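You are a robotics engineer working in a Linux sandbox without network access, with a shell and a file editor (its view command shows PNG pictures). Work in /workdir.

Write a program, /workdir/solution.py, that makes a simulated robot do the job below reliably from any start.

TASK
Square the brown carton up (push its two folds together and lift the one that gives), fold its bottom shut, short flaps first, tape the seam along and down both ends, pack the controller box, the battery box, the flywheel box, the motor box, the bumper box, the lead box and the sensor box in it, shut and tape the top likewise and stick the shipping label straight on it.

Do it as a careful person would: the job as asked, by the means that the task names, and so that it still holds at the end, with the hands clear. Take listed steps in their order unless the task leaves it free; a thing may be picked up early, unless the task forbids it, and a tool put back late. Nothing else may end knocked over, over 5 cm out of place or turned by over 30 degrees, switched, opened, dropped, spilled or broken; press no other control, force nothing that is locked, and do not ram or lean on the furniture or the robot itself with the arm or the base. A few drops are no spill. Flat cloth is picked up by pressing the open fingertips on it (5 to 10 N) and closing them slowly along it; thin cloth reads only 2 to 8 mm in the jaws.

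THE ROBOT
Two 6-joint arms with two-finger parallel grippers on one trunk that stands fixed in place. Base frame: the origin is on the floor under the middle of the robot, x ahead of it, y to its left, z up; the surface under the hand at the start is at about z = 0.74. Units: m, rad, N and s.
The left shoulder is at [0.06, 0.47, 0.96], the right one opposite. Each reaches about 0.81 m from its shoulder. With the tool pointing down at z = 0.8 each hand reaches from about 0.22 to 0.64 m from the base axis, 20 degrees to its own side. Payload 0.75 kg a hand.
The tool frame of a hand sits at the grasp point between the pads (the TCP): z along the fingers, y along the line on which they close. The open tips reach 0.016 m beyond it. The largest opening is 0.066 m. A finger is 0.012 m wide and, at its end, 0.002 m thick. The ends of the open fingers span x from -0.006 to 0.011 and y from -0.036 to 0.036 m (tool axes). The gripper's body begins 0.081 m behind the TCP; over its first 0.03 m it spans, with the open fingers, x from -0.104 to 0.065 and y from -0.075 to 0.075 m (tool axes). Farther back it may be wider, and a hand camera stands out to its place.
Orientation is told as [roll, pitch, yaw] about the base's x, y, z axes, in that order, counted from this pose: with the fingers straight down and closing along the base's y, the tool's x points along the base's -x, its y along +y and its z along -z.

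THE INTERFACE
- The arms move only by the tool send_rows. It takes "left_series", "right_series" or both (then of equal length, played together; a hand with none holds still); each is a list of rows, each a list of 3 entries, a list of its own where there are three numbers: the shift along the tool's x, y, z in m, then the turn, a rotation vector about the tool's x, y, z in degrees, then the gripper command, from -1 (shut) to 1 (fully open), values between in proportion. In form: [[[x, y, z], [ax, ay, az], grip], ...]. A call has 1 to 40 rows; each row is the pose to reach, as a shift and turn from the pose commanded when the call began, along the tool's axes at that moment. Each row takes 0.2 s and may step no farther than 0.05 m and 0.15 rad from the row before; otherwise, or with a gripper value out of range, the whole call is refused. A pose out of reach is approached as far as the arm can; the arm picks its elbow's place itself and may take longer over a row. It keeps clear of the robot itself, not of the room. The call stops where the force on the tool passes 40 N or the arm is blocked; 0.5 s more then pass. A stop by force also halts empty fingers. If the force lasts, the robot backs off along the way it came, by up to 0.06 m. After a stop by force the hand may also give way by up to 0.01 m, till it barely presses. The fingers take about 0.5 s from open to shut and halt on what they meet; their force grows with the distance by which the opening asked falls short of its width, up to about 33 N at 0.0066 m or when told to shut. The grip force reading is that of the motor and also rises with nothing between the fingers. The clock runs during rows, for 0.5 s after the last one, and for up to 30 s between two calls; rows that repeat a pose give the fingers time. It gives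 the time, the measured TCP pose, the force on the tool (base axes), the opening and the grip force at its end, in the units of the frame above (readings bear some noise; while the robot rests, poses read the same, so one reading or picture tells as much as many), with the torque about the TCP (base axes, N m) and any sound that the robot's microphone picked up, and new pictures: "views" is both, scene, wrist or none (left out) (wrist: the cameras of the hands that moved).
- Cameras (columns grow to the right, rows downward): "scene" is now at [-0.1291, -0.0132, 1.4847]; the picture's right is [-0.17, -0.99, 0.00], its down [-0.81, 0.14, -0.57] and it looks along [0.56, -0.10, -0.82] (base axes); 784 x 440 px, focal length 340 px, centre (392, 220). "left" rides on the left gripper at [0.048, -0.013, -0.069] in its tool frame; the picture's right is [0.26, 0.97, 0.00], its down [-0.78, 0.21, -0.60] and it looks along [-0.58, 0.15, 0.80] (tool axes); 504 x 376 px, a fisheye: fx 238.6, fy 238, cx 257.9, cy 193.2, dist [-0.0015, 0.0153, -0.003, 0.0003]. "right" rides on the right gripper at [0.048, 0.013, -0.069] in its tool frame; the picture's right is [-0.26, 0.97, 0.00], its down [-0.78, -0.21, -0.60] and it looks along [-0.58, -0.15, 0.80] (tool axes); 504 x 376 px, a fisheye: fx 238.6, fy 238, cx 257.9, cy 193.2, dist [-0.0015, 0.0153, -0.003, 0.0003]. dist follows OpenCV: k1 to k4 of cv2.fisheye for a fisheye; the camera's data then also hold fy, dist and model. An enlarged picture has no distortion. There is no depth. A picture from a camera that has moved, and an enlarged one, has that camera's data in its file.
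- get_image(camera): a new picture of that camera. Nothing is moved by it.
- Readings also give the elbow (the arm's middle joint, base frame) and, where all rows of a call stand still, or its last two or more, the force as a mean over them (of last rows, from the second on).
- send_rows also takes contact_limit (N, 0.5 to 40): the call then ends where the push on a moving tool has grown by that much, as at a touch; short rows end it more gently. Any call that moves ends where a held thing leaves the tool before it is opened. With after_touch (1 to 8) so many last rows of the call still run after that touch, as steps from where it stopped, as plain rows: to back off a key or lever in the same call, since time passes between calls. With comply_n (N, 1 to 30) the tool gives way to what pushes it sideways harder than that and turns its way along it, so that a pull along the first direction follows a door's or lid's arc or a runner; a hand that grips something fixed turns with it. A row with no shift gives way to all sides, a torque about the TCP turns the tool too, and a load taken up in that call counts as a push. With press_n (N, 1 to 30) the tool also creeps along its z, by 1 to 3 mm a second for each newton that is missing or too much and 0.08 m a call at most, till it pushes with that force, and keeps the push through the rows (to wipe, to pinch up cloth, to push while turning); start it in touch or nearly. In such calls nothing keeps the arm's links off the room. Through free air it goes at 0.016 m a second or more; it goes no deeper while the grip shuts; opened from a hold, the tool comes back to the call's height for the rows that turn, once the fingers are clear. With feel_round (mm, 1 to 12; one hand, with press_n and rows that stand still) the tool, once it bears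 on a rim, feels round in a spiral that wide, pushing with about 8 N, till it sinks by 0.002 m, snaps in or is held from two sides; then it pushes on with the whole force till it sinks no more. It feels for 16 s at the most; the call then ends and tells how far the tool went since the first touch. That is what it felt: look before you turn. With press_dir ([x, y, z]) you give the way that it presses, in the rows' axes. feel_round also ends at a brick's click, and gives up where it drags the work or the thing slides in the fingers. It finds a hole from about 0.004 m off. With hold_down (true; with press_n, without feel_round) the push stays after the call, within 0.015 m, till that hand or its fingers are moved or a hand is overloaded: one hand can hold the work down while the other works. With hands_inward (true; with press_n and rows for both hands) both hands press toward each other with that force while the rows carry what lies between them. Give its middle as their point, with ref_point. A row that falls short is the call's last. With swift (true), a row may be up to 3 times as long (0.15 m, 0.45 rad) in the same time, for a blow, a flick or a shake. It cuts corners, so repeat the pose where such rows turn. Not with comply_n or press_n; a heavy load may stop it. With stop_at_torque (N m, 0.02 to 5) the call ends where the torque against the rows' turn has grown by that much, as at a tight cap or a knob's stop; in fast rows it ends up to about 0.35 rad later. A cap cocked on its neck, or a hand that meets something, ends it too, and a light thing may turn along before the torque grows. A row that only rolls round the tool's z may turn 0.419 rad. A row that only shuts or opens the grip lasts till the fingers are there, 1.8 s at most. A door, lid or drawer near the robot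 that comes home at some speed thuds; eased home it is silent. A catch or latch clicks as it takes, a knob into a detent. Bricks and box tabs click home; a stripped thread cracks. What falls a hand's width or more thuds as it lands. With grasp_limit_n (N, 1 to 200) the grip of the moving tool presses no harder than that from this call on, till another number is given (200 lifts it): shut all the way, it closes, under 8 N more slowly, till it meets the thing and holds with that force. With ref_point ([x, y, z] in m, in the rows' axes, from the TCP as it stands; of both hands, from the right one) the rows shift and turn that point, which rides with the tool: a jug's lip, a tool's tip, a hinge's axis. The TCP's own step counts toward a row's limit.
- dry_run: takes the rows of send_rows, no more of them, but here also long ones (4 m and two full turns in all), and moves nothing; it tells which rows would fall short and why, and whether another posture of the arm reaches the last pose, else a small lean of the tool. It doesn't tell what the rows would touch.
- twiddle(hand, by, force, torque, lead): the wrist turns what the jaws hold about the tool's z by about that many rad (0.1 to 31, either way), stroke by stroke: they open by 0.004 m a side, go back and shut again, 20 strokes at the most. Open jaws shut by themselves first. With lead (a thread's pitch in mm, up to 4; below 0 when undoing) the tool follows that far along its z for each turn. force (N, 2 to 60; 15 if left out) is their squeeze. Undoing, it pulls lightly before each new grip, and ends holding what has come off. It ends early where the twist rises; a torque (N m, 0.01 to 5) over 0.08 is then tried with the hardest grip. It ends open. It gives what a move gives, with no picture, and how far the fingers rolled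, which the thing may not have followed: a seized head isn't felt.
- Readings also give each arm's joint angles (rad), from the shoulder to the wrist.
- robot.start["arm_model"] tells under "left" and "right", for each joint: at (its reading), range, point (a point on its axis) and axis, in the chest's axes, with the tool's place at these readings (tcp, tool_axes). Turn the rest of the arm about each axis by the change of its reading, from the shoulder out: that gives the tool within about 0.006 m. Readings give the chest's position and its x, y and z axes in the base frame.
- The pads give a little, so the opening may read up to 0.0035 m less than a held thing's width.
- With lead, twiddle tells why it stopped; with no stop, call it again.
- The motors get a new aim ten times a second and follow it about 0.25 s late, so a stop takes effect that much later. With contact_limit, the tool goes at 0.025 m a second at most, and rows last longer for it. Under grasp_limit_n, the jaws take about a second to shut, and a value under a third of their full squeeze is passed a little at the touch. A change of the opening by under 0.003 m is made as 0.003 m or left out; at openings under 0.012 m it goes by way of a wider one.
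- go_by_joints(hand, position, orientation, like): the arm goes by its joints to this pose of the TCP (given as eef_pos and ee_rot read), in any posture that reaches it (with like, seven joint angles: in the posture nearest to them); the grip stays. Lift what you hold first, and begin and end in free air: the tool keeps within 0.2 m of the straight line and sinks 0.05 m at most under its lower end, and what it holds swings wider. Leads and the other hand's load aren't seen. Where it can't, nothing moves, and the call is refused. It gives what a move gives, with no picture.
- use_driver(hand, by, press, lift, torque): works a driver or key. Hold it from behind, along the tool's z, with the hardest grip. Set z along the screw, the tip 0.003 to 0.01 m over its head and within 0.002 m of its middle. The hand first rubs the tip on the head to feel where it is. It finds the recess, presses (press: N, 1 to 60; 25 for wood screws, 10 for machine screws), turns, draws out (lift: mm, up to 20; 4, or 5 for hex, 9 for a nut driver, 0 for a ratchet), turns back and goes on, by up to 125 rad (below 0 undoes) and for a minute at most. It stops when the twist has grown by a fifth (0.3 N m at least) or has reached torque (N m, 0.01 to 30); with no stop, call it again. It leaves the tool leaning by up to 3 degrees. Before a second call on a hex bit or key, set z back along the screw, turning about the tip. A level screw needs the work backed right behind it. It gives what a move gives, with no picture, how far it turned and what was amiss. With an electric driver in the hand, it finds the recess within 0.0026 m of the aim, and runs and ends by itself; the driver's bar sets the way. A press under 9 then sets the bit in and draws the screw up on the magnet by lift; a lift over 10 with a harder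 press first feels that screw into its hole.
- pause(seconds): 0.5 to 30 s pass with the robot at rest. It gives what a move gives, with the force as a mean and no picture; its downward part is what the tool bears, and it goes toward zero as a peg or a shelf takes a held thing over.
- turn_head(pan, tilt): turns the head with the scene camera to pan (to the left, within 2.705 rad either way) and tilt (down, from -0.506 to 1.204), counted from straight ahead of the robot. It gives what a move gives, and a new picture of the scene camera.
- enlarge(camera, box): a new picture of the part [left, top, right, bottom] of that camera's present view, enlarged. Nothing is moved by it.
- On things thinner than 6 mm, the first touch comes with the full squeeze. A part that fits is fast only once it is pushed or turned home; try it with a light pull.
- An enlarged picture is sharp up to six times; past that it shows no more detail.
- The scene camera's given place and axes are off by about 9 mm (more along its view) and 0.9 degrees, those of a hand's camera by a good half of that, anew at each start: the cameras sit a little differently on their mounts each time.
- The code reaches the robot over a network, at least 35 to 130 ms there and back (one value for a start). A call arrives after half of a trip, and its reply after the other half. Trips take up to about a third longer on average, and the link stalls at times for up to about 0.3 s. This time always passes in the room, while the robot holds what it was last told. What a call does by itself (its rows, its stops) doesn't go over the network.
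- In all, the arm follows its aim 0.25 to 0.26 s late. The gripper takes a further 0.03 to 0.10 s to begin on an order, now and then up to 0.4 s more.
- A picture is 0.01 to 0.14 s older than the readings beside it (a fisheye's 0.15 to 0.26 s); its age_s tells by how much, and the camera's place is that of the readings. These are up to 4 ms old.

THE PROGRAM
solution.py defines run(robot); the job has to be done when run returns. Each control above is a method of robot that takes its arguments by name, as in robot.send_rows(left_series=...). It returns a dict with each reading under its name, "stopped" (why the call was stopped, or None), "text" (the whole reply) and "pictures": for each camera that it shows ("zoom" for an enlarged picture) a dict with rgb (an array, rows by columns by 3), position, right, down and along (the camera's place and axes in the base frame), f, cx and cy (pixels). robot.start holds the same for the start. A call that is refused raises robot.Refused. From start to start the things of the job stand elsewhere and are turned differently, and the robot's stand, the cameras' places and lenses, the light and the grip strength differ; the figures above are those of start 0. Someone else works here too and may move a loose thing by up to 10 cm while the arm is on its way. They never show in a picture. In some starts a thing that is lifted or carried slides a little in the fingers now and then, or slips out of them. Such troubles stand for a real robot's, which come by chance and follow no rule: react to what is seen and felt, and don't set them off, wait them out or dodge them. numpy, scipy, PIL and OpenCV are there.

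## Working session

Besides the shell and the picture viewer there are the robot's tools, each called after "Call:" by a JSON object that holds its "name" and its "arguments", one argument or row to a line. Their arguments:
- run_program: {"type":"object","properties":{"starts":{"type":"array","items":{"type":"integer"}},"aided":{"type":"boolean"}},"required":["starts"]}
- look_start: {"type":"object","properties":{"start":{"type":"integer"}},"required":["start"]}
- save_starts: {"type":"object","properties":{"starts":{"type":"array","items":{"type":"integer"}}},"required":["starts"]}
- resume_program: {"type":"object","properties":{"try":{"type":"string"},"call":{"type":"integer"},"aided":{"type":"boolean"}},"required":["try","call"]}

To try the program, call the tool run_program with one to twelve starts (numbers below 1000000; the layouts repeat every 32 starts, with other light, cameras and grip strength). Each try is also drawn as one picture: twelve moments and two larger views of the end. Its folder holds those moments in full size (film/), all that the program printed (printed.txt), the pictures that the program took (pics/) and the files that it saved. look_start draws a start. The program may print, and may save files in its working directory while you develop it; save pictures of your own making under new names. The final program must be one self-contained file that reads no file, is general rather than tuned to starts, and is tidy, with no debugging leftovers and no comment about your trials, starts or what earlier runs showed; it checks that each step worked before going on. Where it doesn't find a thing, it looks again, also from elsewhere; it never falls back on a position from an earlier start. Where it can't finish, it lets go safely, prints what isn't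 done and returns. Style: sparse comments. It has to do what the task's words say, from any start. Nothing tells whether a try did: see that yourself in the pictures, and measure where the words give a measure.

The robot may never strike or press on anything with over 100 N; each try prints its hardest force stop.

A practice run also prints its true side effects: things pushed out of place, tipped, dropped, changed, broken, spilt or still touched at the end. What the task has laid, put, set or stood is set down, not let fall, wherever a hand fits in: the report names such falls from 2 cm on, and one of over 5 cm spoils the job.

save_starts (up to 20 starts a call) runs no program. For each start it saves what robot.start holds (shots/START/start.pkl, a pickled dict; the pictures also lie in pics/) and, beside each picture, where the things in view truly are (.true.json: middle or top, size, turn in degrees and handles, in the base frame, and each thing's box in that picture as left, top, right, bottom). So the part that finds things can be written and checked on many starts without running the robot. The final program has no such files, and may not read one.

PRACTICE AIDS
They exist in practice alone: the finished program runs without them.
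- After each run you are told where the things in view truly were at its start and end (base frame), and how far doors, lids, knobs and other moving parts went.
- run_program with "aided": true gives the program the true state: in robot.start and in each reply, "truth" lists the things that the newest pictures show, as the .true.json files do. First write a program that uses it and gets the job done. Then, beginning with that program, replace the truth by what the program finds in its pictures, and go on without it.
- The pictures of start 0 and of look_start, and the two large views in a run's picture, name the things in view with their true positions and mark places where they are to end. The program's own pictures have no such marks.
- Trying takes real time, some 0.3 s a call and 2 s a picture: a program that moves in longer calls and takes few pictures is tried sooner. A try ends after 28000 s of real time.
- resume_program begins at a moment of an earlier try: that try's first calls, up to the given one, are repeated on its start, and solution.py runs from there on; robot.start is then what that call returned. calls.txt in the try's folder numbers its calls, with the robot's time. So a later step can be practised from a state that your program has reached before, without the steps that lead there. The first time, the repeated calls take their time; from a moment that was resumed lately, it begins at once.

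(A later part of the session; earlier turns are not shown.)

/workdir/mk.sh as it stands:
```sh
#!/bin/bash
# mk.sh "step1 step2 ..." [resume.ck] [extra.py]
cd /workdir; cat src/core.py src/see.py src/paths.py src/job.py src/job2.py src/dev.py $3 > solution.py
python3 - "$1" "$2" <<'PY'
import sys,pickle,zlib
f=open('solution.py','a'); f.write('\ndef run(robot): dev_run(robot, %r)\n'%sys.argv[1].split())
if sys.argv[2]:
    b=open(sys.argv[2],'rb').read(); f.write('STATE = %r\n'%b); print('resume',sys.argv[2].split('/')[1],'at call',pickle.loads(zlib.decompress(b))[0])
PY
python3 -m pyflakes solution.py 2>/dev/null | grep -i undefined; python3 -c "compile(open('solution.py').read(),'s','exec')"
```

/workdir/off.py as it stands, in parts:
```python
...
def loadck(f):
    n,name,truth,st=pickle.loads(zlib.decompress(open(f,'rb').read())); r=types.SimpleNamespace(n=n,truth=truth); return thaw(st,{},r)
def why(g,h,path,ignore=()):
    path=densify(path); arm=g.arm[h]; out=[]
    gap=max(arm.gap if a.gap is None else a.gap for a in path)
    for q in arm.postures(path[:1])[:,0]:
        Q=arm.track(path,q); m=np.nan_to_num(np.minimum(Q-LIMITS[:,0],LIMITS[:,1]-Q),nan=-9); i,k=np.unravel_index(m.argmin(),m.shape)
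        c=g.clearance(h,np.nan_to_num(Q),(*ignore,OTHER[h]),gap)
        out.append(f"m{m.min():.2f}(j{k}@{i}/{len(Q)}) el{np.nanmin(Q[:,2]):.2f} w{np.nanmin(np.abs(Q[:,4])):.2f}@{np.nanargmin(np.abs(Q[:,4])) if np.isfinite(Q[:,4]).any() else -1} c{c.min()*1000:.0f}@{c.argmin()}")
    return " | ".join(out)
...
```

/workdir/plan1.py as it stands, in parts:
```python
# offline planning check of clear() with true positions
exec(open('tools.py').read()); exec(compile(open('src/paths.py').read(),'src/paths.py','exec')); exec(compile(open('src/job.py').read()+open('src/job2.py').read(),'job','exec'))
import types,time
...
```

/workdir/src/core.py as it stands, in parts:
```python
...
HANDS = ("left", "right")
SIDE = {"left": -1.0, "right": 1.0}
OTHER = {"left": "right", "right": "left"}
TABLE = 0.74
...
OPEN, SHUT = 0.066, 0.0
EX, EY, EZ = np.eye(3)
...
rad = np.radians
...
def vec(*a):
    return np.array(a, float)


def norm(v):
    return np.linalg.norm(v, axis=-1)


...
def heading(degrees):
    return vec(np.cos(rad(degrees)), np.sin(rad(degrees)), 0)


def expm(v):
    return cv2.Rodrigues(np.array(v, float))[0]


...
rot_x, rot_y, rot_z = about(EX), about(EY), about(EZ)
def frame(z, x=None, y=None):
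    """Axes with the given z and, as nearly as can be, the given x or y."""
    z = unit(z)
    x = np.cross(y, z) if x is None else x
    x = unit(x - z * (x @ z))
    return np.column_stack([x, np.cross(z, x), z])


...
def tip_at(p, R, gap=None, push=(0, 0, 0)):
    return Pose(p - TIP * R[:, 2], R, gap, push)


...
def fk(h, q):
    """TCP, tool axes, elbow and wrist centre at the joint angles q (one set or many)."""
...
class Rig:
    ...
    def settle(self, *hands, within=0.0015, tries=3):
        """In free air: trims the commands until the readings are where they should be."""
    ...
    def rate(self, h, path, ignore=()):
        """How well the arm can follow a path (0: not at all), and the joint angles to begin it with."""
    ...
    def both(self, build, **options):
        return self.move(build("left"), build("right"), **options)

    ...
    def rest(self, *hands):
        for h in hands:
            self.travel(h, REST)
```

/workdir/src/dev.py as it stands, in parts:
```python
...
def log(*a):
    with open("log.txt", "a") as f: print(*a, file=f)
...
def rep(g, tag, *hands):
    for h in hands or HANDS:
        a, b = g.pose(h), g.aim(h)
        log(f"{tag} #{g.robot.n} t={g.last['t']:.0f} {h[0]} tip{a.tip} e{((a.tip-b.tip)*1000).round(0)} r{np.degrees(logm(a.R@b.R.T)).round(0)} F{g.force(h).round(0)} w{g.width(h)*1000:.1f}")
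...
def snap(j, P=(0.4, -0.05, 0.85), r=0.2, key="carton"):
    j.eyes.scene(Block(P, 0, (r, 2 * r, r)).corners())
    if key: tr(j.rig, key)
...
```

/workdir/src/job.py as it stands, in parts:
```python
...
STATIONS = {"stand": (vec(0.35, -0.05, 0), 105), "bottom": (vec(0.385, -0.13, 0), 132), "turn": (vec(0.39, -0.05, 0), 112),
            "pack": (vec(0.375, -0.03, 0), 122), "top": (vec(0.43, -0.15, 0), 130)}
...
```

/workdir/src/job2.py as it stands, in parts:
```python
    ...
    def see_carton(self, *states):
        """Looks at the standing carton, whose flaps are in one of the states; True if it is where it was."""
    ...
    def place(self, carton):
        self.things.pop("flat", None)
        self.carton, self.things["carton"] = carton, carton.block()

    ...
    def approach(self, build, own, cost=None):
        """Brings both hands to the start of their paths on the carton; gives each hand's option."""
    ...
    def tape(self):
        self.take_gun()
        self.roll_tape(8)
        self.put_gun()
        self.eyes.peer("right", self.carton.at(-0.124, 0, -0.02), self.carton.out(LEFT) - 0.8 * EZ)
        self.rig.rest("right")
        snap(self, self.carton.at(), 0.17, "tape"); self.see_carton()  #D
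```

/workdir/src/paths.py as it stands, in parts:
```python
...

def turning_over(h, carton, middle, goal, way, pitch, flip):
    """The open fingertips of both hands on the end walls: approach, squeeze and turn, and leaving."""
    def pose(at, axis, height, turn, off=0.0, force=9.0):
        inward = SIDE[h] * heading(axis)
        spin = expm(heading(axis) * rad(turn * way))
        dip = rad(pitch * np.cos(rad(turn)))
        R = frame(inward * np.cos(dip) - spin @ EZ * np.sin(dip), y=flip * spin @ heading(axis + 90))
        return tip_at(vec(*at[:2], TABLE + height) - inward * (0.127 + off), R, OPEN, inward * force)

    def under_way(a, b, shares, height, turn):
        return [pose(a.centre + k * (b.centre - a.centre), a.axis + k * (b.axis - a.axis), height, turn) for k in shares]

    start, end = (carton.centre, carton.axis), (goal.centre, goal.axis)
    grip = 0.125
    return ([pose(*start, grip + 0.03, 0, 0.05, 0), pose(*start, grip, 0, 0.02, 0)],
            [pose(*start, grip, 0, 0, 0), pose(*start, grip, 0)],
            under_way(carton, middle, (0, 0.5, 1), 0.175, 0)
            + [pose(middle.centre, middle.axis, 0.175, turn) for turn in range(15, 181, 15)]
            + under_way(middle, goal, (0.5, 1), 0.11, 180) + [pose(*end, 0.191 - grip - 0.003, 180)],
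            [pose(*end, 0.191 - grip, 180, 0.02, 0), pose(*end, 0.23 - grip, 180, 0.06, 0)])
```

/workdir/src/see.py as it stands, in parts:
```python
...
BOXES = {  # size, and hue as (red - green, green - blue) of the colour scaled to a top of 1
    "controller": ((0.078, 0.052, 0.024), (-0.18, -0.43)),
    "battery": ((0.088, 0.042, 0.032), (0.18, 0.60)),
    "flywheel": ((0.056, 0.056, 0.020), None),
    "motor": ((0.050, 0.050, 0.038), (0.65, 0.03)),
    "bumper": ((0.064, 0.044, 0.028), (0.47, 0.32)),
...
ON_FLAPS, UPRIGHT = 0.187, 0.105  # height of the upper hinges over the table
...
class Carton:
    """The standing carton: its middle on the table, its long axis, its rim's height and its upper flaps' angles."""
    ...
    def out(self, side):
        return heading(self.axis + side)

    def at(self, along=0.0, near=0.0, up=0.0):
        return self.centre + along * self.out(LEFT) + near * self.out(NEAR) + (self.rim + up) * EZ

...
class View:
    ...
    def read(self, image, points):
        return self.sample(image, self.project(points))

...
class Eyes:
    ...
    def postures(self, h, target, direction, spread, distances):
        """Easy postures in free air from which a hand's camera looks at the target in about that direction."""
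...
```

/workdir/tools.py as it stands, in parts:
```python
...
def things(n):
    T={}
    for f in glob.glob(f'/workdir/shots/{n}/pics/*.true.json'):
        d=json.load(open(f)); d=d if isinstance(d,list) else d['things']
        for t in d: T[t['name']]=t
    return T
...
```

```bash
cd /workdir && cat src/job2.py && cat src/dev.py
```

```text
    # -------------------------------------------------------------- erecting the carton

    def see_tube(self, shears):
        """Looks at the lying carton; True if it is where it was."""
        centre, yaw, _ = self.tube
        view = self.eyes.scene(on_table(centre + 0.04 * heading(yaw), yaw, (0.56, 0.4, 0.2)).corners())
        shear, found, turned, share = view.find_card(tube, shears, centre, yaw)
        if len(shears) > 1 and shear > 2:
            shear, found, turned, share = view.find_card(tube, shear + np.arange(-9, 10, 3), found, turned)
        cmp_tube(self.rig, found, turned, shear, share)  #D
        if share < 0.35:
            raise Failed("the carton is not to be seen")
        self.tube = found, turned, shear
        reach = 0.17 * np.cos(rad(shear))
        self.things["flat"] = on_table(found + reach / 2 * heading(turned), turned, (0.244 + abs(reach), 0.273, 0.008 + 0.17 * np.sin(rad(shear))))
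        return norm(found - centre) < 0.006 and abs(turned - yaw) < 3

    def touch_table(self, poses):
        """Sets both hands down on the table; the heights at which they stop correct the arms' own."""
        rig = self.rig
        rig.both(lambda h: poses[h].moved(0.014 * EZ), shift=0.01)
        rig.settle(*HANDS)
        for h in HANDS:
            for depth in np.arange(-0.008, 0.02, 0.003):
                rig.move(**{h: poses[h].moved(-depth * EZ)}, shift=0.004)
                if rig.lag(h)[2] < -0.004:
                    error = rig.pose(h).tip[2] - 0.011 * abs(poses[h].R[2, 0]) - TABLE
                    log("touch", h, round(error * 1000, 1), rig.lag(h), rig.force(h))  #D
                    rig.arm[h].base = rig.arm[h].base - error * EZ
                    break
        rig.both(lambda h: poses[h].moved(0.006 * EZ))

    def open_flat(self, fold, u, force):
        rig = self.rig
        self.touch_table({h: at_fold(h, fold, u, -0.022) for h in HANDS})
        rig.both(lambda h: [at_fold(h, fold, u, squeeze, lift) for squeeze, lift in ((-0.012, 0), (0.008, 0), (0.012, 0.022))], shift=0.004)
        for squeeze in np.arange(0.018, 0.09, 0.006):
            if not rig.both(lambda h: at_fold(h, fold, u, squeeze, 0.022), shift=0.004):
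                return False
            apart = (rig.pose("right").tip - rig.pose("left").tip) @ u
            log(f"  squeeze {squeeze:.3f} apart {apart:.4f} F {rig.force('left') @ u:.0f} {rig.force('right') @ u:.0f} z {rig.pose('left').tip[2] - TABLE:.4f} {rig.pose('right').tip[2] - TABLE:.4f}", truth_of(rig, "back wall"))  #D
            if (rig.force("right") - rig.force("left")) @ u > 2 * force or apart < 0.4:
                break
        return True

    def square(self):
        """Pushes the folds together, raises the one that gives, and bends the tube past square so that it stays."""
        rig = self.rig
        self.tube = self.flat[0] - 0.085 * heading(self.flat[1]), self.flat[1], 2
        for force in (24, 28, 24, 31, 21, 28, 0):
            self.see_tube((2, 20, 35, 50, 70, 90))
            centre, yaw, shear = self.tube
            if shear > 84:
                return
            u = heading(yaw)
            fold, first = centre - 0.12 * u, max(shear, 30)

            def path(h, slide):
                start = at_fold(h, fold, u, -0.022) if shear < 10 else at_corner(h, fold, u, shear).moved(SIDE[h] * 0.02 * u)
                bend = [at_corner(h, fold + slide * u, u, angle) for angle in range(100, 141, 10) if h == "right"]
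                return [start.moved(0.05 * EZ), start.moved(0.004 * EZ)] + raising(h, fold, u, first, slide) + bend

            plans, goals = rig.agree(path, [(slide,) for slide in np.arange(0, 0.21, 0.03)], ignore=("flat", "table"),
                                     cost=lambda slide: 3 * abs((centre + slide * u)[1] + 0.06))
            paths, foot = {h: path(h, *plans[h]) for h in HANDS}, fold + plans["left"][0] * u
            rig.enter(goals, SHUT)
            if not self.see_tube((shear,)):
                continue
            if self.open_flat(fold, u, force) if shear < 10 else rig.both(lambda h: paths[h][1], shift=0.01):
                rig.both(lambda h: paths[h][2:10], shift=0.008)
                tr(rig, "back wall")  #D
                rig.move(right=at_corner("right", foot, u, 97), shift=0.005)
                stop = rig.aim("left")
                rig.move(left=[stop.moved(0.002 * EZ - 0.03 * u), stop.moved(0.06 * EZ - 0.06 * u), stop.moved(0.2 * EZ - 0.16 * u)], shift=0.01)
                rig.move(right=paths["right"][10:], shift=0.008)
                rig.pause(5)
                tr(rig, "back wall"); rep(rig, "bent", "right")  #D
                rig.move(right=[at_corner("right", foot, u, angle).moved((0.008 + (130 - angle) * 0.0003) * EZ) for angle in range(130, 79, -10)], shift=0.01)
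                self.tube = foot + 0.12 * u, yaw, 90
            rig.both(lambda h: [rig.pose(h).moved(SIDE[h] * 0.02 * u + up * EZ) for up in (0.01, 0.08)])
            self.things["flat"] = on_table(self.tube[0], yaw, (0.3, 0.273, 0.18 if self.tube[2] > 10 else 0.012))
            rig.rest(*HANDS)
        raise Failed("the carton will not stay square")

    def see_carton(self, *states):
        """Looks at the standing carton, whose flaps are in one of the states; True if it is where it was."""
        was = self.carton
        view = self.eyes.scene(Block(was.at(), 0, (0.42, 0.56, 0.3)).corners())
        angles, centre, axis, share = view.find_card(was.shape, states or [was.angles], was.centre, was.axis)
        cmp_carton(self.rig, centre, axis, angles, share)  #D
        if share < 0.3:
            raise Failed("the carton is not to be seen")
        self.place(Carton(centre, axis, was.rim, angles))
        return norm(centre - was.centre) < 0.007 and abs(axis - was.axis) < 3

    def place(self, carton):
        self.things.pop("flat", None)
        self.carton, self.things["carton"] = carton, carton.block()

    def stand_up(self):
        """Takes the tube by its bottom's short flaps and stands it on end, bottom up."""
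        rig, (at, axis) = self.rig, STATIONS["stand"]
        goal = Carton((max(at[0], self.edges[0] + 0.09), at[1]), axis, ON_FLAPS)
        ways = list(itertools.product((15, 22, 29, 36), (90, 82, 74, 66)))
        for _ in range(4):
            self.see_tube((self.tube[2],))
            plans, goals = rig.agree(lambda h, *how: sum(standing_up(h, *self.tube, goal, *how), []), ways,
                                     cost=lambda pitch, most: 0.004 * pitch - 0.015 * (most - 90), ignore=("flat",))
            paths = {h: standing_up(h, *self.tube, goal, *plans[h]) for h in HANDS}
            rig.enter(goals, 0.055)
            if not self.see_tube((self.tube[2],)):
                continue
            rig.both(lambda h: paths[h][0][1])
            rig.settle(*HANDS)
            if rig.both(lambda h: paths[h][0][2], shift=0.01):
                rig.grip(3, left=SHUT, right=SHUT)
            rep(rig, "pinch")  #D
            if all(0.0012 < rig.width(h) < 0.006 for h in HANDS):
                rig.both(lambda h: paths[h][1], shift=0.012)
                rep(rig, "stood")  #D
                rig.grip(2, left=0.045, right=0.045)
                rig.both(lambda h: paths[h][2], shift=0.012)
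                self.place(goal)
                rig.rest(*HANDS)
                self.see_carton()
                return
            rig.grip(2, left=0.055, right=0.055)
            rig.both(lambda h: paths[h][0][0], shift=0.012)
            rig.rest(*HANDS)
        raise Failed("the carton cannot be stood up")

    def drag(self, station, within=0.012):
        """Slides the carton to a station by its near long flap."""
        rig, (at, axis) = self.rig, STATIONS[station]
        for _ in range(5):
            self.see_carton()
            carton = self.carton
            if norm((carton.centre - at)[:2]) < within and abs(carton.axis - axis) < 250 * within:
                return
            how, q = rig.choose("right", lambda *how: dragging(carton, at, axis, *how), ignore=("carton",),
                                options=itertools.product((-30, -15, 0, 15, 30), (-30, -15, 0, 15, 30), (1, -1)),
                                cost=lambda first, last, flip: 0.003 * (abs(first) + abs(last)) + 0.02 * abs(first - last))
            above, pinch, *way, clear = dragging(carton, at, axis, *how)
            rig.enter({"right": q}, above.gap)
            if not self.see_carton():
                continue
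            rig.settle("right")
            if rig.move(right=pinch, shift=0.01):
                rig.grip(3, right=SHUT)
            log("drag", how); rep(rig, "pinch", "right")  #D
            if 0.0012 < rig.width("right") < 0.006:
                rig.move(right=way, shift=0.008, turn=0.04)
                self.place(Carton(at, axis, carton.rim, carton.angles))
                above = clear
            rig.grip(2, right=above.gap)
            rig.move(right=above, shift=0.012)
            rig.rest("right")
        raise Failed("the carton cannot be brought to its place")

    # -------------------------------------------------------------- flaps

    def approach(self, build, own, cost=None):
        """Brings both hands to the start of their paths on the carton; gives each hand's option."""
        for _ in range(4):
            self.see_carton()
            plans, goals = self.rig.agree(lambda h, *how: build(h, self.carton, *how), [()], own, cost, ("carton",))
            self.rig.enter(goals, SHUT)
            if self.see_carton():
                return plans
        raise Failed("the carton does not stay in its place")

    def crease_short_flaps(self, most):
        """Bends the empty carton's short flaps far inward, so that they spring back to level."""
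        rig = self.rig

        def path(h, carton, steep):
            return ([short_flap(h, carton, 0, steep, off=0.045)] + [short_flap(h, carton, a, steep) for a in np.linspace(0, most, 16)])

        plans = self.approach(path, [(-5,), (0,), (5,)], lambda steep: 0.01 * abs(steep))
        paths = {h: path(h, self.carton, *plans[h]) for h in HANDS}
        rig.both(lambda h: paths[h][0])
        rig.settle(*HANDS)
        if rig.both(lambda h: paths[h][1:], shift=0.008):
            rig.pause(14)
        rep(rig, "creased"); tr(rig, "bottom flap")  #D
        rig.both(lambda h: paths[h][-2:7:-1] + [short_flap(h, self.carton, 45, *plans[h], reach=0.08, off=0.07)], shift=0.012)
        self.place(Carton(self.carton.centre, self.carton.axis, ON_FLAPS, (87, 0, 87, 0)))
        rig.rest(*HANDS)

    def fold_long_flaps(self):
        """Shuts both long flaps and leaves the left hand on them; False if they jam."""
        rig = self.rig

        def path(h, carton, *how):
            return ([long_flap(h, carton, 0, *how, off=0.045)] + [long_flap(h, carton, a, *how) for a in range(0, 101, 10)]
                    + [straddling(carton, 0.01)] * (h == "left"))

        plans = self.approach(path, list(itertools.product((0, 15, 30, 45, 60), (41, 49))), lambda skew, lean: 0.004 * skew)
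        paths = {h: path(h, self.carton, *plans[h]) for h in HANDS}
        rig.both(lambda h: paths[h][0])
        rig.settle(*HANDS)
        for k in (3, 4, 5, 6):
            if not rig.both(lambda h: paths[h][1 if k == 3 else k:k + 1], shift=0.008) or max(norm(rig.lag(h)) for h in HANDS) > 0.02:
                rep(rig, "jam")  #D
                rig.both(lambda h: paths[h][0], shift=0.01)
                rig.rest(*HANDS)
                return False
        rig.both(lambda h: paths[h][7:12], shift=0.008)
        rep(rig, "long"); tr(rig, "flap")  #D
        rig.pause(6)
        rig.move(left=[paths["left"][10].moved(0.004 * EZ), paths["left"][12]], shift=0.008)
        rig.move(left=straddling(self.carton, 0, 12), shift=0.004)
        rig.move(right=[paths["right"][9], paths["right"][9].moved(0.08 * EZ)])
        self.place(Carton(self.carton.centre, self.carton.axis, self.carton.rim, CLOSED))
        rig.rest("right")
        rep(rig, "hold", "left")  #D
        self.see_carton()
        return True

    def close_bottom(self):
        for most in (154, 160, 165):
            self.drag("stand", 0.05)
            self.crease_short_flaps(most)
            self.drag("bottom")
            if self.fold_long_flaps():
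                return
        raise Failed("the bottom flaps will not shut")

    # -------------------------------------------------------------- tape

    def see_gun(self):
        view = self.eyes.scene(on_table(self.gun[0] + 0.08 * heading(self.gun[1]), 0, (0.5, 0.5, 0.06)).corners())
        was = self.gun
        if not self.note_gun(view):
            self.rig.rest("right")
            if not self.note_gun(self.eyes.scene(cuboid((0.22, 0.8), (-0.75, 0.1), (TABLE, TABLE + 0.08)))):
                raise Failed("the tape gun is not to be seen")
        return norm(self.gun[0] - was[0]) < 0.012 and abs(self.gun[1] - was[1]) < 5

    def holds_gun(self):
        return 0.017 < self.rig.width("right") < 0.032

    def take_gun(self):
        rig = self.rig
        for _ in range(5):
            self.see_gun()
            _, q = rig.choose("right", lambda: gun_path(*self.gun), [()], ignore=("handle", "roll", "table"))
            rig.enter({"right": q}, 0.056)
            view = self.eyes.hand("right")
            red = view.likeness(RED)
            centre, yaw, share = view.fit(red, GUN, *view.search(red, GUN, self.gun[0], self.gun[1] + np.arange(-8, 9, 4), 0.02, 0.004))
            cmp_gun(rig, centre, yaw, share)  #D
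            if share < 0.3:
                rig.rest("right")
                continue
            _, above, grasp, lifted = gun_path(centre, yaw)
            rig.move(right=above)
            rig.settle("right")
            if rig.move(right=grasp, shift=0.008):
                rig.grip(3, right=SHUT)
            rep(rig, "gun", "right")  #D
            if self.holds_gun():
                self.gun = centre, yaw
                del self.things["handle"], self.things["roll"]
                rig.arm["right"].carry(np.c_[in_hand(GUN_BALLS[:, :3]), GUN_BALLS[:, 3]], 4.5, in_hand(vec(0.11, 0.012, 0)), in_hand(ROLLER))
                rig.move(right=lifted.moved(gap=SHUT), shift=0.012)
                return
            rig.move(right=[grasp, above])
        raise Failed("the tape gun cannot be taken up")

    def put_gun(self):
        rig = self.rig
        start, above, grasp, lifted = gun_path(*self.gun)
        _, q = rig.choose("right", lambda: [lifted, grasp], [()], ignore=("table",))
        rig.travel("right", q, pace=0.7)
        rig.move(right=grasp.moved(0.02 * EZ, SHUT), shift=0.012)
        rig.settle("right")
        rig.move(right=grasp.moved(0.001 * EZ, SHUT), shift=0.004)
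        rig.arm["right"].carry()
        rig.grip(2, right=SHUT)
        rig.grip(3, right=grasp.gap)
        rig.move(right=[above, start], shift=0.012)
        self.note_gun(self.eyes.scene(on_table(self.gun[0] + 0.08 * heading(self.gun[1]), 0, (0.5, 0.5, 0.06)).corners()))
        rig.rest("right")

    def roll_tape(self, force):
        """One strip over the seam and both ends; the wrist has to turn over half way."""
        rig, carton, arm = self.rig, self.carton, self.rig.arm["right"]
        first, second = first_half(carton, force), second_half(carton, force)
        rig.move(left=straddling(carton, 0, 22), shift=0.004)
        rig.travel("right", arm.postures(first[:1])[1, 0], pace=0.7)
        rig.settle("right")
        for pose in first[1:-1]:
            rig.move(right=pose, shift=0.005, turn=0.03); rep_roller(self)  #D
        rig.move(left=[straddling(carton, 0.02), steadying(carton, 0.015), steadying(carton, 0)], shift=0.01)
        rig.move(left=steadying(carton, 0, 20))
        rep(rig, "steady", "left")  #D
        rig.move(right=first[-1], shift=0.008)
        rig.swivel("right", arm.postures(second[:1])[0, 0])
        for pose in second[1:]:
            rig.move(right=pose, shift=0.005, turn=0.03); rep_roller(self)  #D
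        rig.withdraw("left")
        rig.rest("left")

    def tape(self):
        self.take_gun()
        self.roll_tape(8)
        self.put_gun()
        self.eyes.peer("right", self.carton.at(-0.124, 0, -0.02), self.carton.out(LEFT) - 0.8 * EZ)
        self.rig.rest("right")
        snap(self, self.carton.at(), 0.17, "tape"); self.see_carton()  #D

# ---- dev helpers
import json, pickle, traceback, re
np.set_printoptions(precision=3, suppress=True, linewidth=170)
def log(*a):
    with open("log.txt", "a") as f: print(*a, file=f)
STATE = None
class Counter:
    def __init__(self, robot, n=0): self.r, self.n, self.start, self.Refused, self.truth = robot, n, robot.start, robot.Refused, {}; self.note(robot.start)
    def note(self, r):
        for t in r.get("truth", []): self.truth[t["name"]] = t
    def __getattr__(self, name):
        if name.startswith("__"): raise AttributeError(name)
        f = getattr(self.r, name)
        def call(**k):
            self.n += 1
            try: r = f(**k)
            except self.Refused as e:
                log(f"   #{self.n} {name} REFUSED {str(e)[:200]}"); raise
            self.note(r)
            if r.get("stopped"): log(f"   #{self.n} {name} STOP {r['stopped'][:120]}")
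            for line in r.get("text", "").split("\n"):
                if line.strip() and "allow a turn" not in line and "stops so far" not in line and "rip" not in line.replace("grip", "") and not line.startswith(("t:", "left_", "right_", "chest", "head", "truth")) and "png" not in line and name not in ("enlarge", "get_image") and not (r.get("stopped") and r["stopped"][:20] in line): log(f"   #{self.n} {name}: {line[:200]}")
            return r
        return call
def rep(g, tag, *hands):
    for h in hands or HANDS:
        a, b = g.pose(h), g.aim(h)
        log(f"{tag} #{g.robot.n} t={g.last['t']:.0f} {h[0]} tip{a.tip} e{((a.tip-b.tip)*1000).round(0)} r{np.degrees(logm(a.R@b.R.T)).round(0)} F{g.force(h).round(0)} w{g.width(h)*1000:.1f}")
def tr(g, key="carton"):
    out = []
    for t in g.robot.truth.values():
        if key in t["name"]:
            n = t["name"].replace("brown carton ", "").replace(" flap", "").replace("bottom", "b").replace("top", "t")
            if "now" in t: out.append(f"{n}={t['now']:.0f}")
            elif "inside" not in n: out.append(f"{n}:{t.get('top', t.get('centre'))} y{t.get('yaw')} t{t.get('tilt')}")
    log("   T", "; ".join(sorted(out)))
def cmp_box(g, name, box, share, tag):
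    t = g.robot.truth.get(name + " box")
    if box is None or t is None: log("   see", name, "none" if box is None else box.centre, round(share, 2), tag)
    elif tag is not False or share < 0.7: log("   see", name, {True: "near", False: "far"}.get(tag, tag), ((box.centre - t["centre"]) * 1000).round(), f"yaw {wrap(box.yaw - t['yaw'], 90):.0f} share {share:.2f}")
def cmp_grasp(g, h, name, box, how):
    t = g.robot.truth.get(name + " box"); a = g.pose(h)
    if t: log("   grasp", name, h, how, "finger-truth y", round((a.p - t["centre"]) @ a.R[:, 1] * 1000), "box", ((box.centre - t["centre"]) * 1000).round(), "lag", (g.lag(h) * 1000).round(), "w", round((g.width(h) - across(box, how[0])) * 1000, 1))
def cmp_all(j):
    T = j.rig.robot.truth
    if not T: return
    out = [f"{k[:3]}{((j.things[k].centre - T[k + ' box']['centre'])[:2] * 1000).round()}{wrap(j.things[k].yaw - T[k + ' box']['yaw'], 90):.0f}" for k in BOXES if k + " box" in T]
    t = T.get("red tape gun")
    if t and j.gun: out.append(f"gun{((j.gun[0] - t['handles'][0])[:2] * 1000).round()}{j.gun[1] - t['yaw']:.0f}")
    t = T.get("shipping label")
    if t: out.append(f"label{((j.label[0] - t['centre'])[:2] * 1000).round()}{j.label[1] - t['yaw']:.0f}" if j.label else "NO LABEL")
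    log("survey", " ".join(out), np.round(j.edges, 2))
def truth_of(g, name, key="now"):
    t = g.robot.truth.get("brown carton " + name)
    return None if t is None else t.get(key)
def cmp_tube(g, centre, yaw, shear, share):
    t = g.robot.truth.get("brown carton inside"); e = ""
    if t:
        u = heading(t["yaw"]); e = ((centre - vec(*t["top"][:2], TABLE) - 0.045 * np.cross(EZ, u)) * 1000).round()[:2], round(yaw - t["yaw"]), truth_of(g, "right wall"), truth_of(g, "left wall")
    log("   tube", centre[:2], round(yaw), "shear", shear, f"share {share:.2f} err", *e)
def cmp_carton(g, centre, axis, angles, share):
    T = g.robot.truth; t = T.get("brown carton inside"); e = ""
    if t: e = ((centre - vec(*t["top"][:2], TABLE)) * 1000).round()[:2], round(wrap(axis - t["yaw"], 180)), "tilt", t.get("tilt"), " ".join(f"{k.split()[2][0]}{k.split()[3][0]}{v['now']:.0f}" for k, v in sorted(T.items()) if "now" in v and abs(v["now"]) > 1.5)
    log("   carton", centre[:2], round(axis), angles, f"share {share:.2f} err", *e)
def cmp_gun(g, centre, yaw, share):
    t = g.robot.truth.get("red tape gun")
    log("   gun", f"share {share:.2f}", t and (((centre - t["handles"][0]) * 1000).round()[:2], round(yaw - t["yaw"])))
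def rep_roller(j):
    g, c = j.rig, j.carton; A = g.arm["right"]; axes = np.array([c.out(LEFT), c.out(NEAR), EZ])
    at = lambda P: (axes @ (P.p + P.R @ A.point - c.at()) * 1000).round()
    k = g.robot.truth.get("red tape gun"); tru = ""
    if k:
        t = axes[0]; o, m = np.array(k["handles"][0]), np.array(k["centre"]); d = m - o
        psi = np.arctan2(-d[2], -d @ t) + np.arctan2(0.0175, 0.0935); ug = -(t * np.cos(psi) + EZ * np.sin(psi))
        tru = f"true{(axes @ (m + 0.1385 * ug - 0.0485 * np.cross(axes[1], ug) - c.at()) * 1000).round()} psi{np.degrees(psi):.0f}"
    n = g.heard; g.heard = ""
    log(f"  #{g.robot.n} aim{at(g.aim('right'))} read{at(g.pose('right'))} {tru} F{(axes @ g.force('right')).round()} w{g.width('right') * 1000:.1f}", "rip" * n.count("rip,") , re.findall("heard[^\n]*", n))
def freeze(o, memo):
    if isinstance(o, Counter): return ("__robot__",)
    if type(o).__name__ in globals() and type(o).__module__ == __name__:
        if id(o) in memo: return ("__ref__", id(o))
        memo[id(o)] = 1
        return ("__obj__", type(o).__name__, id(o), freeze(o.__dict__, memo))
    if isinstance(o, dict):
        if id(o) in memo: return ("__ref__", id(o))
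        memo[id(o)] = o
        return ("__dict__", id(o), {k: (v * 0 if k == "rgb" else {} if k == "pictures" else freeze(v, memo)) for k, v in o.items()})
    if isinstance(o, (list, tuple)): return ("__seq__", type(o), [freeze(v, memo) for v in o])
    return o
def thaw(o, memo, robot):
    if not isinstance(o, tuple): return o
    if o[0] == "__robot__": return robot
    if o[0] == "__ref__": return memo[o[1]]
    if o[0] == "__seq__": return o[1](thaw(v, memo, robot) for v in o[2])
    if o[0] == "__dict__":
        d = memo[o[1]] = {}; d.update({k: thaw(v, memo, robot) for k, v in o[2].items()}); return d
    x = memo[o[2]] = object.__new__(globals()[o[1]]); x.__dict__ = thaw(o[3], memo, robot); return x
def ck(j, name):
    import zlib
    r = j.rig.robot; open(f"{name}.ck", "wb").write(zlib.compress(pickle.dumps((r.n, name, r.truth, freeze(j, {}))))); log(f"CK {name} #{r.n} t={j.rig.last['t']:.0f}")
def snap(j, P=(0.4, -0.05, 0.85), r=0.2, key="carton"):
    j.eyes.scene(Block(P, 0, (r, 2 * r, r)).corners())
    if key: tr(j.rig, key)
def dev_run(robot, steps):
    import zlib
    robot = Counter(robot)
    if STATE:
        robot.n, name, robot.truth, st = pickle.loads(zlib.decompress(STATE)); robot.note(robot.start); j = thaw(st, {}, robot)
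        if name in steps: steps = steps[steps.index(name) + 1:]
    else: j = Job(robot)
    try:
        for s in steps:
            if s == STOP: break
            (getattr(j, s) if hasattr(j, s) else lambda: globals()[s](j))(); ck(j, s)
        log("DONE")
    except Exception:
        log("FAIL", "".join(traceback.format_exc().splitlines(True)[-9:]))
STOP = None
```

```bash
cd /workdir && python3 - <<'E'
import re
s=open('src/paths.py').read()
i=s.index('def turning_over')
s=s[:i]+'''def turning_over(h, carton, middle, goal, way, flip, first, last):
    """The open fingertips of both hands on the end walls: approach, squeeze, turn, and leaving."""
    def pose(at, axis, height, turn, off=0.0, force=9.0):
        inward = SIDE[h] * heading(axis)
        spin = expm(heading(axis) * rad(turn * way))
        dip = rad(np.interp(turn, (0, 60, 120, 180), (first, 0, 0, -last)))
        R = frame(inward * np.cos(dip) - spin @ EZ * np.sin(dip), y=flip * spin @ heading(axis + 90))
        return tip_at(vec(*at[:2], TABLE + height) - inward * (0.127 + off), R, OPEN, inward * force)

    def under_way(a, b, shares, height, turn):
        return [pose(a.centre + k * (b.centre - a.centre), a.axis + k * (b.axis - a.axis), height, turn) for k in shares]

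    start, end = (carton.centre, carton.axis), (goal.centre, goal.axis)
    grip = 0.115
    return ([pose(*start, grip + 0.03, 0, 0.05, 0), pose(*start, grip, 0, 0.02, 0)],
            [pose(*start, grip, 0, 0, 0), pose(*start, grip, 0)],
            under_way(carton, middle, (0, 0.5, 1), 0.165, 0)
            + [pose(middle.centre, middle.axis, 0.165, turn) for turn in range(15, 181, 15)]
            + under_way(middle, goal, (0.5, 1), 0.12, 180) + [pose(*end, 0.191 - grip - 0.003, 180)],
            [pose(*end, 0.191 - grip, 180, 0.02, 0), pose(*end, 0.23 - grip, 180, 0.06, 0)])
'''
open('src/paths.py','w').write(s)
E
cat plan1.py | head -30
cat > /tmp/a.py <<'E'
exec(open('/workdir/off.py').read())
j=loadck('runs/065_start0/tape.ck'); g=j.rig
c=Carton(*STATIONS['bottom'],ON_FLAPS)
print({k:g.things[k].centre.round(2)[:2] for k in BOXES}, j.edges)
for goal in [Carton(*STATIONS['pack'],UPRIGHT)]:
 for mid in [((.39,-.05),112),((.39,-.05),100),((.36,-.05),100),((.36,-.1),110),((.36,0),100),((.40,-.1),100),((.36,-.08),122),((.33,-.05),110)]:
  m=Carton(*mid,UPRIGHT); out=[]
  for way in (1,-1):
    for h in HANDS:
        r=[(g.rate(h,sum(turning_over(h,c,m,goal,way,f,a,b),[]),('carton',OTHER[h],*BOXES))[0],f,a,b) for f in (1,-1) for a in (5,15,25,35,45) for b in (5,15,25,35,45)]
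        b=max(r); out.append(f"{way}{h[0]} {b[0]:.2f}{b[1:]}n{sum(x[0]>0 for x in r)}")
  print(mid,*out)
E
time python3 /tmp/a.py
```

```text
# offline planning check of clear() with true positions
exec(open('tools.py').read()); exec(compile(open('src/paths.py').read(),'src/paths.py','exec')); exec(compile(open('src/job.py').read()+open('src/job2.py').read(),'job','exec'))
import types,time
log=lambda *a: None
EDG=[[0.23, 0.5], [0.23, 0.44], [0.25, 0.51], [0.25, 0.55], [0.23, 0.5], [0.22, 0.5], [0.29, 0.61], [0.29, 0.59], [0.23, 0.42], [0.22, 0.65], [0.26, 0.45], [0.23, 0.53], [0.26, 0.55], [0.29, 0.56], [0.23, 0.5], [0.25, 0.55]]
def world(n):
    T=things(n); j=Job(types.SimpleNamespace(start=pickle.load(open(f'shots/{n}/start.pkl','rb')))); g=j.rig; g.last=dict(g.last)
    for h in HANDS: g.last[h+'_joint angles']=np.insert(REST,2,0); g.arm[h].lose(REST)
    g.rest=lambda *a: None; j.survey=lambda: None; j.edges=EDG[n]
    t=T['brown carton inside']; u=heading(t['yaw']); j.flat=(vec(*t['top'][:2],TABLE)+.085*u+.045*np.cross(EZ,u),t['yaw']); j.things['flat']=on_table(*j.flat,(.41,.273,.012))
    for k in BOXES:
        if k+' box' in T: t=T[k+' box']; j.things[k]=Block(t['centre'],t['yaw'],t['size'])
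        else: j.things[k]=on_table(vec(.6,-.1,0),30,BOXES[k][0])
    return j
if __name__=='__main__':
  ims=[]
  for n in range(16):
    j=world(n); out=[]; t0=time.time(); im=np.full((240,420,3),255,np.uint8)
    def poly(b,c,th=1): P=b.corners()[[0,2,6,4]]; cv2.polylines(im,[np.int32(np.c_[(.68-P[:,1])*400,(.75-P[:,0])*400])],True,c,th)
    for k in BOXES: poly(j.things[k],(180,180,180))
    j.take=lambda h,name,how,q: out.append(f'{name[:3]}{h[0]}{how}') or True
    j.put=lambda h,name,spot,*a: j.things.__setitem__(name,spot)
    try: j.clear()
    except Failed as e: out.append('FAIL')
    print(n,' '.join(out).replace(', ',','),round(time.time()-t0))
    for b in j.work_room(): poly(b,(200,150,80))
    for k in BOXES: poly(j.things[k],(0,0,255),2)
    poly(Block((j.edges[0]+.3,j.edges[1]-.64,0),0,(.6,1.28,0)),(0,150,0)); ims.append(im)
  sheet(ims,4,420)
{'controller': array([0.51, 0.35]), 'battery': array([0.35, 0.28]), 'flywheel': array([0.42, 0.42]), 'motor': array([0.33, 0.42]), 'bumper': array([0.62, 0.33]), 'lead': array([0.39, 0.34]), 'sensor': array([0.64, 0.07])} (np.float64(0.24500000000000013), np.float64(0.500000000000001))
((0.39, -0.05), 112) 1l 0.00(1, 45, 45)n0 1r 1.87(1, 45, 45)n16 -1l 0.00(1, 45, 45)n0 -1r 1.88(-1, 45, 45)n23
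((0.39, -0.05), 100) 1l 0.00(1, 45, 45)n0 1r 1.87(1, 45, 45)n16 -1l 0.00(1, 45, 45)n0 -1r 1.88(-1, 45, 45)n23
((0.36, -0.05), 100) 1l 0.00(1, 45, 45)n0 1r 1.87(1, 45, 45)n16 -1l 0.00(1, 45, 45)n0 -1r 1.88(-1, 45, 45)n23
((0.36, -0.1), 110) 1l 0.00(1, 45, 45)n0 1r 1.87(1, 45, 45)n16 -1l 0.00(1, 45, 45)n0 -1r 1.88(-1, 45, 45)n23
((0.36, 0), 100) 1l 0.00(1, 45, 45)n0 1r 1.87(1, 45, 45)n16 -1l 0.00(1, 45, 45)n0 -1r 1.88(-1, 45, 45)n23
((0.4, -0.1), 100) 1l 0.00(1, 45, 45)n0 1r 1.87(1, 45, 45)n16 -1l 0.00(1, 45, 45)n0 -1r 1.88(-1, 45, 45)n23
((0.36, -0.08), 122) 1l 0.00(1, 45, 45)n0 1r 1.87(1, 45, 45)n12 -1l 0.00(1, 45, 45)n0 -1r 1.88(-1, 45, 35)n20
((0.33, -0.05), 110) 1l 0.00(1, 45, 45)n0 1r 1.87(1, 45, 45)n16 -1l 0.00(1, 45, 45)n0 -1r 1.88(-1, 45, 45)n23
real	0m6.482s
user	0m6.531s
sys	0m0.099s
```

```bash
cd /workdir && cat > /tmp/a.py <<'E'
exec(open('/workdir/off.py').read())
j=loadck('runs/065_start0/tape.ck'); g=j.rig
c=Carton(*STATIONS['bottom'],ON_FLAPS); goal=Carton(*STATIONS['pack'],UPRIGHT)
m=Carton((.39,-.05),105,UPRIGHT)
for a in (10,):
  P=sum(turning_over('left',c,m,goal,1,1,a,a),[])
  Q=g.arm['left'].postures(P)
  for i in range(0,len(P),2): print(i,Q[0,i].round(2),Q[1,i].round(2)[3:],fk('left',Q[0,i])[3].round(2))
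E
time python3 /tmp/a.py
```

```text
0 [ 1.35  0.49  2.24 -2.47  1.06 -0.21] [ 0.67 -1.02  2.93] [0.13 0.16 0.92]
2 [ 1.28  0.65  2.04 -2.54  1.02 -0.2 ] [ 0.6  -0.98  2.94] [0.16 0.13 0.89]
4 [ 1.28  0.5   2.07 -2.49  0.91 -0.29] [ 0.65 -0.88  2.86] [0.16 0.13 0.94]
6 [0.65 0.41 2.27 2.45 1.06 0.34] [-0.7  -1.02 -2.8 ] [0.31 0.28 0.94]
8 [0.62 0.48 2.25 2.42 1.21 0.83] [-0.72 -1.18 -2.31] [0.31 0.29 0.92]
10 [0.64 0.53 2.26 2.52 1.32 1.29] [-0.62 -1.28 -1.85] [0.3  0.29 0.91]
12 [0.64 0.53 2.26 2.52 1.32 1.81] [-0.62 -1.28 -1.33] [0.3  0.29 0.91]
14 [0.64 0.53 2.26 2.52 1.32 2.33] [-0.62 -1.28 -0.81] [0.3  0.29 0.91]
16 [0.67 0.47 2.29 2.57 1.2  2.86] [-0.57 -1.16 -0.28] [0.3  0.28 0.92]
18 [ 0.65  0.41  2.27  2.45  1.06 -2.8 ] [-0.7  -1.02  0.34] [0.31 0.28 0.94]
20 [ 0.98  0.5   2.46  3.19  1.24 -3.11] [ 0.04 -1.2   0.03] [0.2  0.26 0.9 ]
22 [0.98 0.69 2.48 3.18 1.44 3.17] [ 0.04 -1.4   0.03] [0.19 0.28 0.85]
real	0m0.361s
user	0m0.529s
sys	0m0.036s
```

```bash
cd /workdir && python3 - <<'E'
s=open('src/paths.py').read()
i=s.index('def turning_over')
s=s[:i]+'''def turning_over(h, carton, middle, goal, way, twist, first, last):
    """The open fingertips of both hands on the end walls: approach, squeeze, turn, and leaving."""
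    def pose(turn, height, off=0.0, force=9.0):
        x, y, axis = (np.interp(turn, (0, 60, 120, 180), k) for k in zip(*((*c.centre[:2], c.axis) for c in (carton, middle, middle, goal))))
        inward = SIDE[h] * heading(axis)
        dip = np.interp(turn, (0, 70, 110, 180), (first, 0, 0, -last)) * np.sign(np.cos(rad(twist)))
        R = expm(heading(axis) * rad(turn * way)) @ frame(inward, x=EZ) @ rot_z(rad(twist)) @ rot_y(-rad(dip))
        return tip_at(vec(x, y, TABLE + height) - inward * (0.127 + off), R, OPEN, inward * force)

    grip, end = 0.12, 0.071
    return ([pose(0, grip + 0.03, 0.05, 0), pose(0, grip, 0.02, 0)], [pose(0, grip, 0, 0), pose(0, grip)],
            [pose(turn, np.interp(turn, (0, 30, 90, 180), (0.15, 0.17, 0.165, 0.11))) for turn in range(0, 181, 10)] + [pose(180, end - 0.003)],
            [pose(180, end, 0.02, 0), pose(180, end + 0.04, 0.05, 0)])
'''
open('src/paths.py','w').write(s)
E
cat > /tmp/a.py <<'E'
exec(open('/workdir/off.py').read())
j=loadck('runs/065_start0/tape.ck'); g=j.rig
c=Carton(*STATIONS['bottom'],ON_FLAPS)
for goal in [Carton(*STATIONS['pack'],UPRIGHT)]:
 for mid in [((.39,-.05),112),((.39,-.08),120),((.37,-.08),120),((.36,-.1),110)]:
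  m=Carton(*mid,UPRIGHT); out=[]
  for way in (1,-1):
    for h in HANDS:
        r=[(g.rate(h,sum(turning_over(h,c,m,goal,way,f,a,b),[]),('carton',OTHER[h],*BOXES))[0],f,a,b) for f in (-20,0,20,160,180,200) for a in (5,15,25,35,45) for b in (5,15,25,35,45)]
        b=max(r); out.append(f"{way}{h[0]} {b[0]:.2f}{b[1:]}n{sum(x[0]>0 for x in r)}")
  print(mid,*out)
E
time python3 /tmp/a.py
```

```text
((0.39, -0.05), 112) 1l 0.00(200, 45, 45)n0 1r 1.87(160, 45, 45)n37 -1l 1.76(0, 45, 35)n2 -1r 1.88(-20, 45, 45)n54
((0.39, -0.08), 120) 1l 0.00(200, 45, 45)n0 1r 1.84(160, 45, 45)n24 -1l 1.76(0, 45, 35)n2 -1r 1.84(-20, 45, 45)n45
((0.37, -0.08), 120) 1l 0.00(200, 45, 45)n0 1r 1.87(160, 45, 45)n24 -1l 1.76(0, 45, 35)n2 -1r 1.87(-20, 45, 45)n45
((0.36, -0.1), 110) 1l 0.00(200, 45, 45)n0 1r 1.87(160, 45, 45)n37 -1l 1.76(0, 45, 35)n2 -1r 1.88(-20, 45, 45)n54
real	0m10.377s
user	0m10.517s
sys	0m0.060s
```

```bash
cd /workdir && cat > /tmp/a.py <<'E'
exec(open('/workdir/off.py').read())
j=loadck('runs/065_start0/tape.ck'); g=j.rig
c=Carton(*STATIONS['bottom'],ON_FLAPS); goal=Carton(*STATIONS['pack'],UPRIGHT); m=Carton((.39,-.06),115,UPRIGHT)
for way in (1,-1):
  for f in (-20,0,20,180):
    for a,b in ((15,15),(30,25)): print(way,f,a,b,why(g,'left',sum(turning_over('left',c,m,goal,way,f,a,b),[]),('carton',*BOXES)))
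E
time python3 /tmp/a.py
```

```text
1 -20 15 15 m-0.51(j5@42/48) el2.07 w0.81@6 c-46@2 | m0.07(j5@6/48) el2.07 w0.78@6 c-46@2
1 -20 30 25 m-0.63(j5@42/48) el2.02 w0.39@6 c-24@2 | m0.08(j5@6/48) el2.02 w0.35@6 c-24@2
1 0 15 15 m-0.37(j3@18/48) el2.04 w0.81@6 c-43@1 | m-3.26(j5@42/48) el2.04 w0.78@6 c-43@1
1 0 30 25 m-0.43(j3@18/48) el1.96 w0.44@7 c-25@2 | m-3.26(j5@42/48) el1.96 w0.41@7 c-25@2
1 20 15 15 m-0.36(j3@18/48) el2.00 w0.87@7 c-30@0 | m-2.89(j5@45/48) el2.00 w0.83@7 c-30@0
1 20 30 25 m-0.41(j3@18/48) el1.89 w0.56@8 c-26@45 | m-2.82(j5@45/48) el1.89 w0.53@8 c-26@45
1 180 15 15 m-3.26(j5@42/48) el2.04 w0.81@6 c-20@45 | m-0.12(j5@42/48) el2.04 w0.78@6 c-20@45
1 180 30 25 m-3.26(j5@42/48) el1.96 w0.44@7 c-22@47 | m-0.12(j5@42/48) el1.96 w0.41@7 c-22@47
-1 -20 15 15 m-0.40(j3@34/48) el2.07 w0.81@6 c-46@2 | m-2.84(j5@45/48) el2.07 w0.78@6 c-46@2
-1 -20 30 25 m-0.55(j3@36/48) el2.02 w0.39@6 c-24@2 | m-2.76(j5@45/48) el2.02 w0.35@6 c-24@2
-1 0 15 15 m-0.37(j3@32/48) el2.04 w0.81@6 c-43@1 | m0.15(j5@2/48) el2.04 w0.78@6 c-43@1
-1 0 30 25 m-0.46(j3@34/48) el1.96 w0.45@6 c-25@2 | m0.46(j5@2/48) el1.96 w0.41@6 c-25@2
-1 20 15 15 m-0.46(j5@42/48) el2.00 w0.87@6 c-30@0 | m0.48(j2@47/48) el2.00 w0.84@6 c-30@0
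-1 20 30 25 m-0.56(j5@42/48) el1.89 w0.65@6 c-26@45 | m0.51(j2@47/48) el1.89 w0.61@6 c-26@45
-1 180 15 15 m-0.37(j3@32/48) el2.04 w0.81@6 c-20@45 | m-0.06(j5@45/48) el2.04 w0.78@6 c-20@45
-1 180 30 25 m-0.46(j3@34/48) el1.96 w0.45@6 c-22@47 | m-0.06(j5@45/48) el1.96 w0.41@6 c-22@47
real	0m0.508s
user	0m0.621s
sys	0m0.068s
```

```bash
cd /workdir && cat > /tmp/a.py <<'E'
exec(open('/workdir/off.py').read())
j=loadck('runs/065_start0/tape.ck'); g=j.rig
c=Carton(*STATIONS['bottom'],ON_FLAPS); m=Carton((.39,-.06),112,UPRIGHT)
for goal in (Carton(*STATIONS['pack'],UPRIGHT),m):
  for f in (0,20,40):
    for a,b in ((35,25),(40,30),(45,35)): print(f,a,b,why(g,'left',sum(turning_over('left',c,m,goal,-1,f,a,b),[]),('carton',*BOXES)).split('|')[1])
E
time python3 /tmp/a.py
```

```text
0 35 25  m0.50(j2@47/48) el1.92 w0.33@6 c-12@2
0 40 30  m0.53(j2@47/48) el1.86 w0.29@3 c2@2
0 45 35  m0.53(j4@28/48) el1.80 w0.28@3 c12@45
20 35 25  m0.51(j2@47/48) el1.84 w0.59@6 c-26@45
20 40 30  m0.53(j4@28/48) el1.77 w0.59@3 c-21@45
20 45 35  m0.53(j4@28/48) el1.70 w0.54@42 c-14@45
40 35 25  m0.53(j4@28/48) el1.76 w0.85@6 c-33@46
40 40 30  m0.53(j4@28/48) el1.68 w0.82@40 c-32@45
40 45 35  m0.53(j4@28/48) el1.60 w0.72@39 c-33@45
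0 35 25  m0.53(j4@28/48) el1.92 w0.33@6 c-12@2
0 40 30  m0.53(j4@28/48) el1.86 w0.29@3 c2@2
0 45 35  m0.53(j4@28/48) el1.80 w0.28@3 c15@2
20 35 25  m0.53(j4@28/48) el1.84 w0.59@6 c-12@2
20 40 30  m0.53(j4@28/48) el1.77 w0.58@42 c1@2
20 45 35  m0.53(j4@28/48) el1.70 w0.43@42 c13@2
40 35 25  m0.53(j4@28/48) el1.76 w0.85@6 c-12@2
40 40 30  m0.53(j4@28/48) el1.68 w0.74@41 c-1@2
40 45 35  m0.53(j4@28/48) el1.60 w0.63@40 c6@46
real	0m0.630s
user	0m0.780s
sys	0m0.052s
```

```bash
cd /workdir && ls runs/065_start0/ runs/065_start0/film | head -40
```

```text
runs/065_start0/:
calls.txt
film
film.png
log.txt
pics
printed.txt
solution.py
tape.ck

runs/065_start0/film:
00_594s.png
01_594s.png
02_627s.png
03_627s.png
04_627s.png
05_669s.png
06_669s.png
07_706s.png
08_706s.png
09_706s.png
10_743s.png
11_743s.png
```

```bash
cd /workdir && cat >> src/job2.py <<'E'

    # -------------------------------------------------------------- packing

    def turn_over(self):
        """Turns the carton the right way up between both hands."""
        rig = self.rig
        middle, goal = (Carton(*STATIONS[k], UPRIGHT) for k in ("turn", "pack"))
        plans = self.approach(lambda h, carton, *how: sum(turning_over(h, carton, middle, goal, -1, *how), []),
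                              list(itertools.product((-20, 0, 20), (35, 45, 52), (28, 35, 45))),
                              lambda twist, first, last: 0.005 * (abs(twist) + first + last))
        paths = {h: turning_over(h, self.carton, middle, goal, -1, *plans[h]) for h in HANDS}
        rig.both(lambda h: paths[h][0])
        rig.settle(*HANDS)
        rig.both(lambda h: paths[h][1], shift=0.005)
        rig.grip(2, left=OPEN, right=OPEN)
        rep(rig, "squeezed"); log(norm(rig.pose("left").tip - rig.pose("right").tip))  #D
        for k in range(0, 20, 5):
            rig.both(lambda h: paths[h][2][k:k + 5], shift=0.008, turn=0.06)
            rep(rig, "turn"); log(norm(rig.pose("left").tip - rig.pose("right").tip)); snap(self, key="inside")  #D
        rig.both(lambda h: paths[h][3], shift=0.008)
        self.place(goal)
        rig.rest(*HANDS)
        self.see_carton()
E
./mk.sh "tape turn_over" runs/065_start0/tape.ck
```

```text
resume 065_start0 at call 310
```

Call:
{"name": "resume_program", "arguments": {
  "try": "065_start0",
  "call": 310,
  "aided": true
}}

```text
refused: call: 1 to 309 in that try
```

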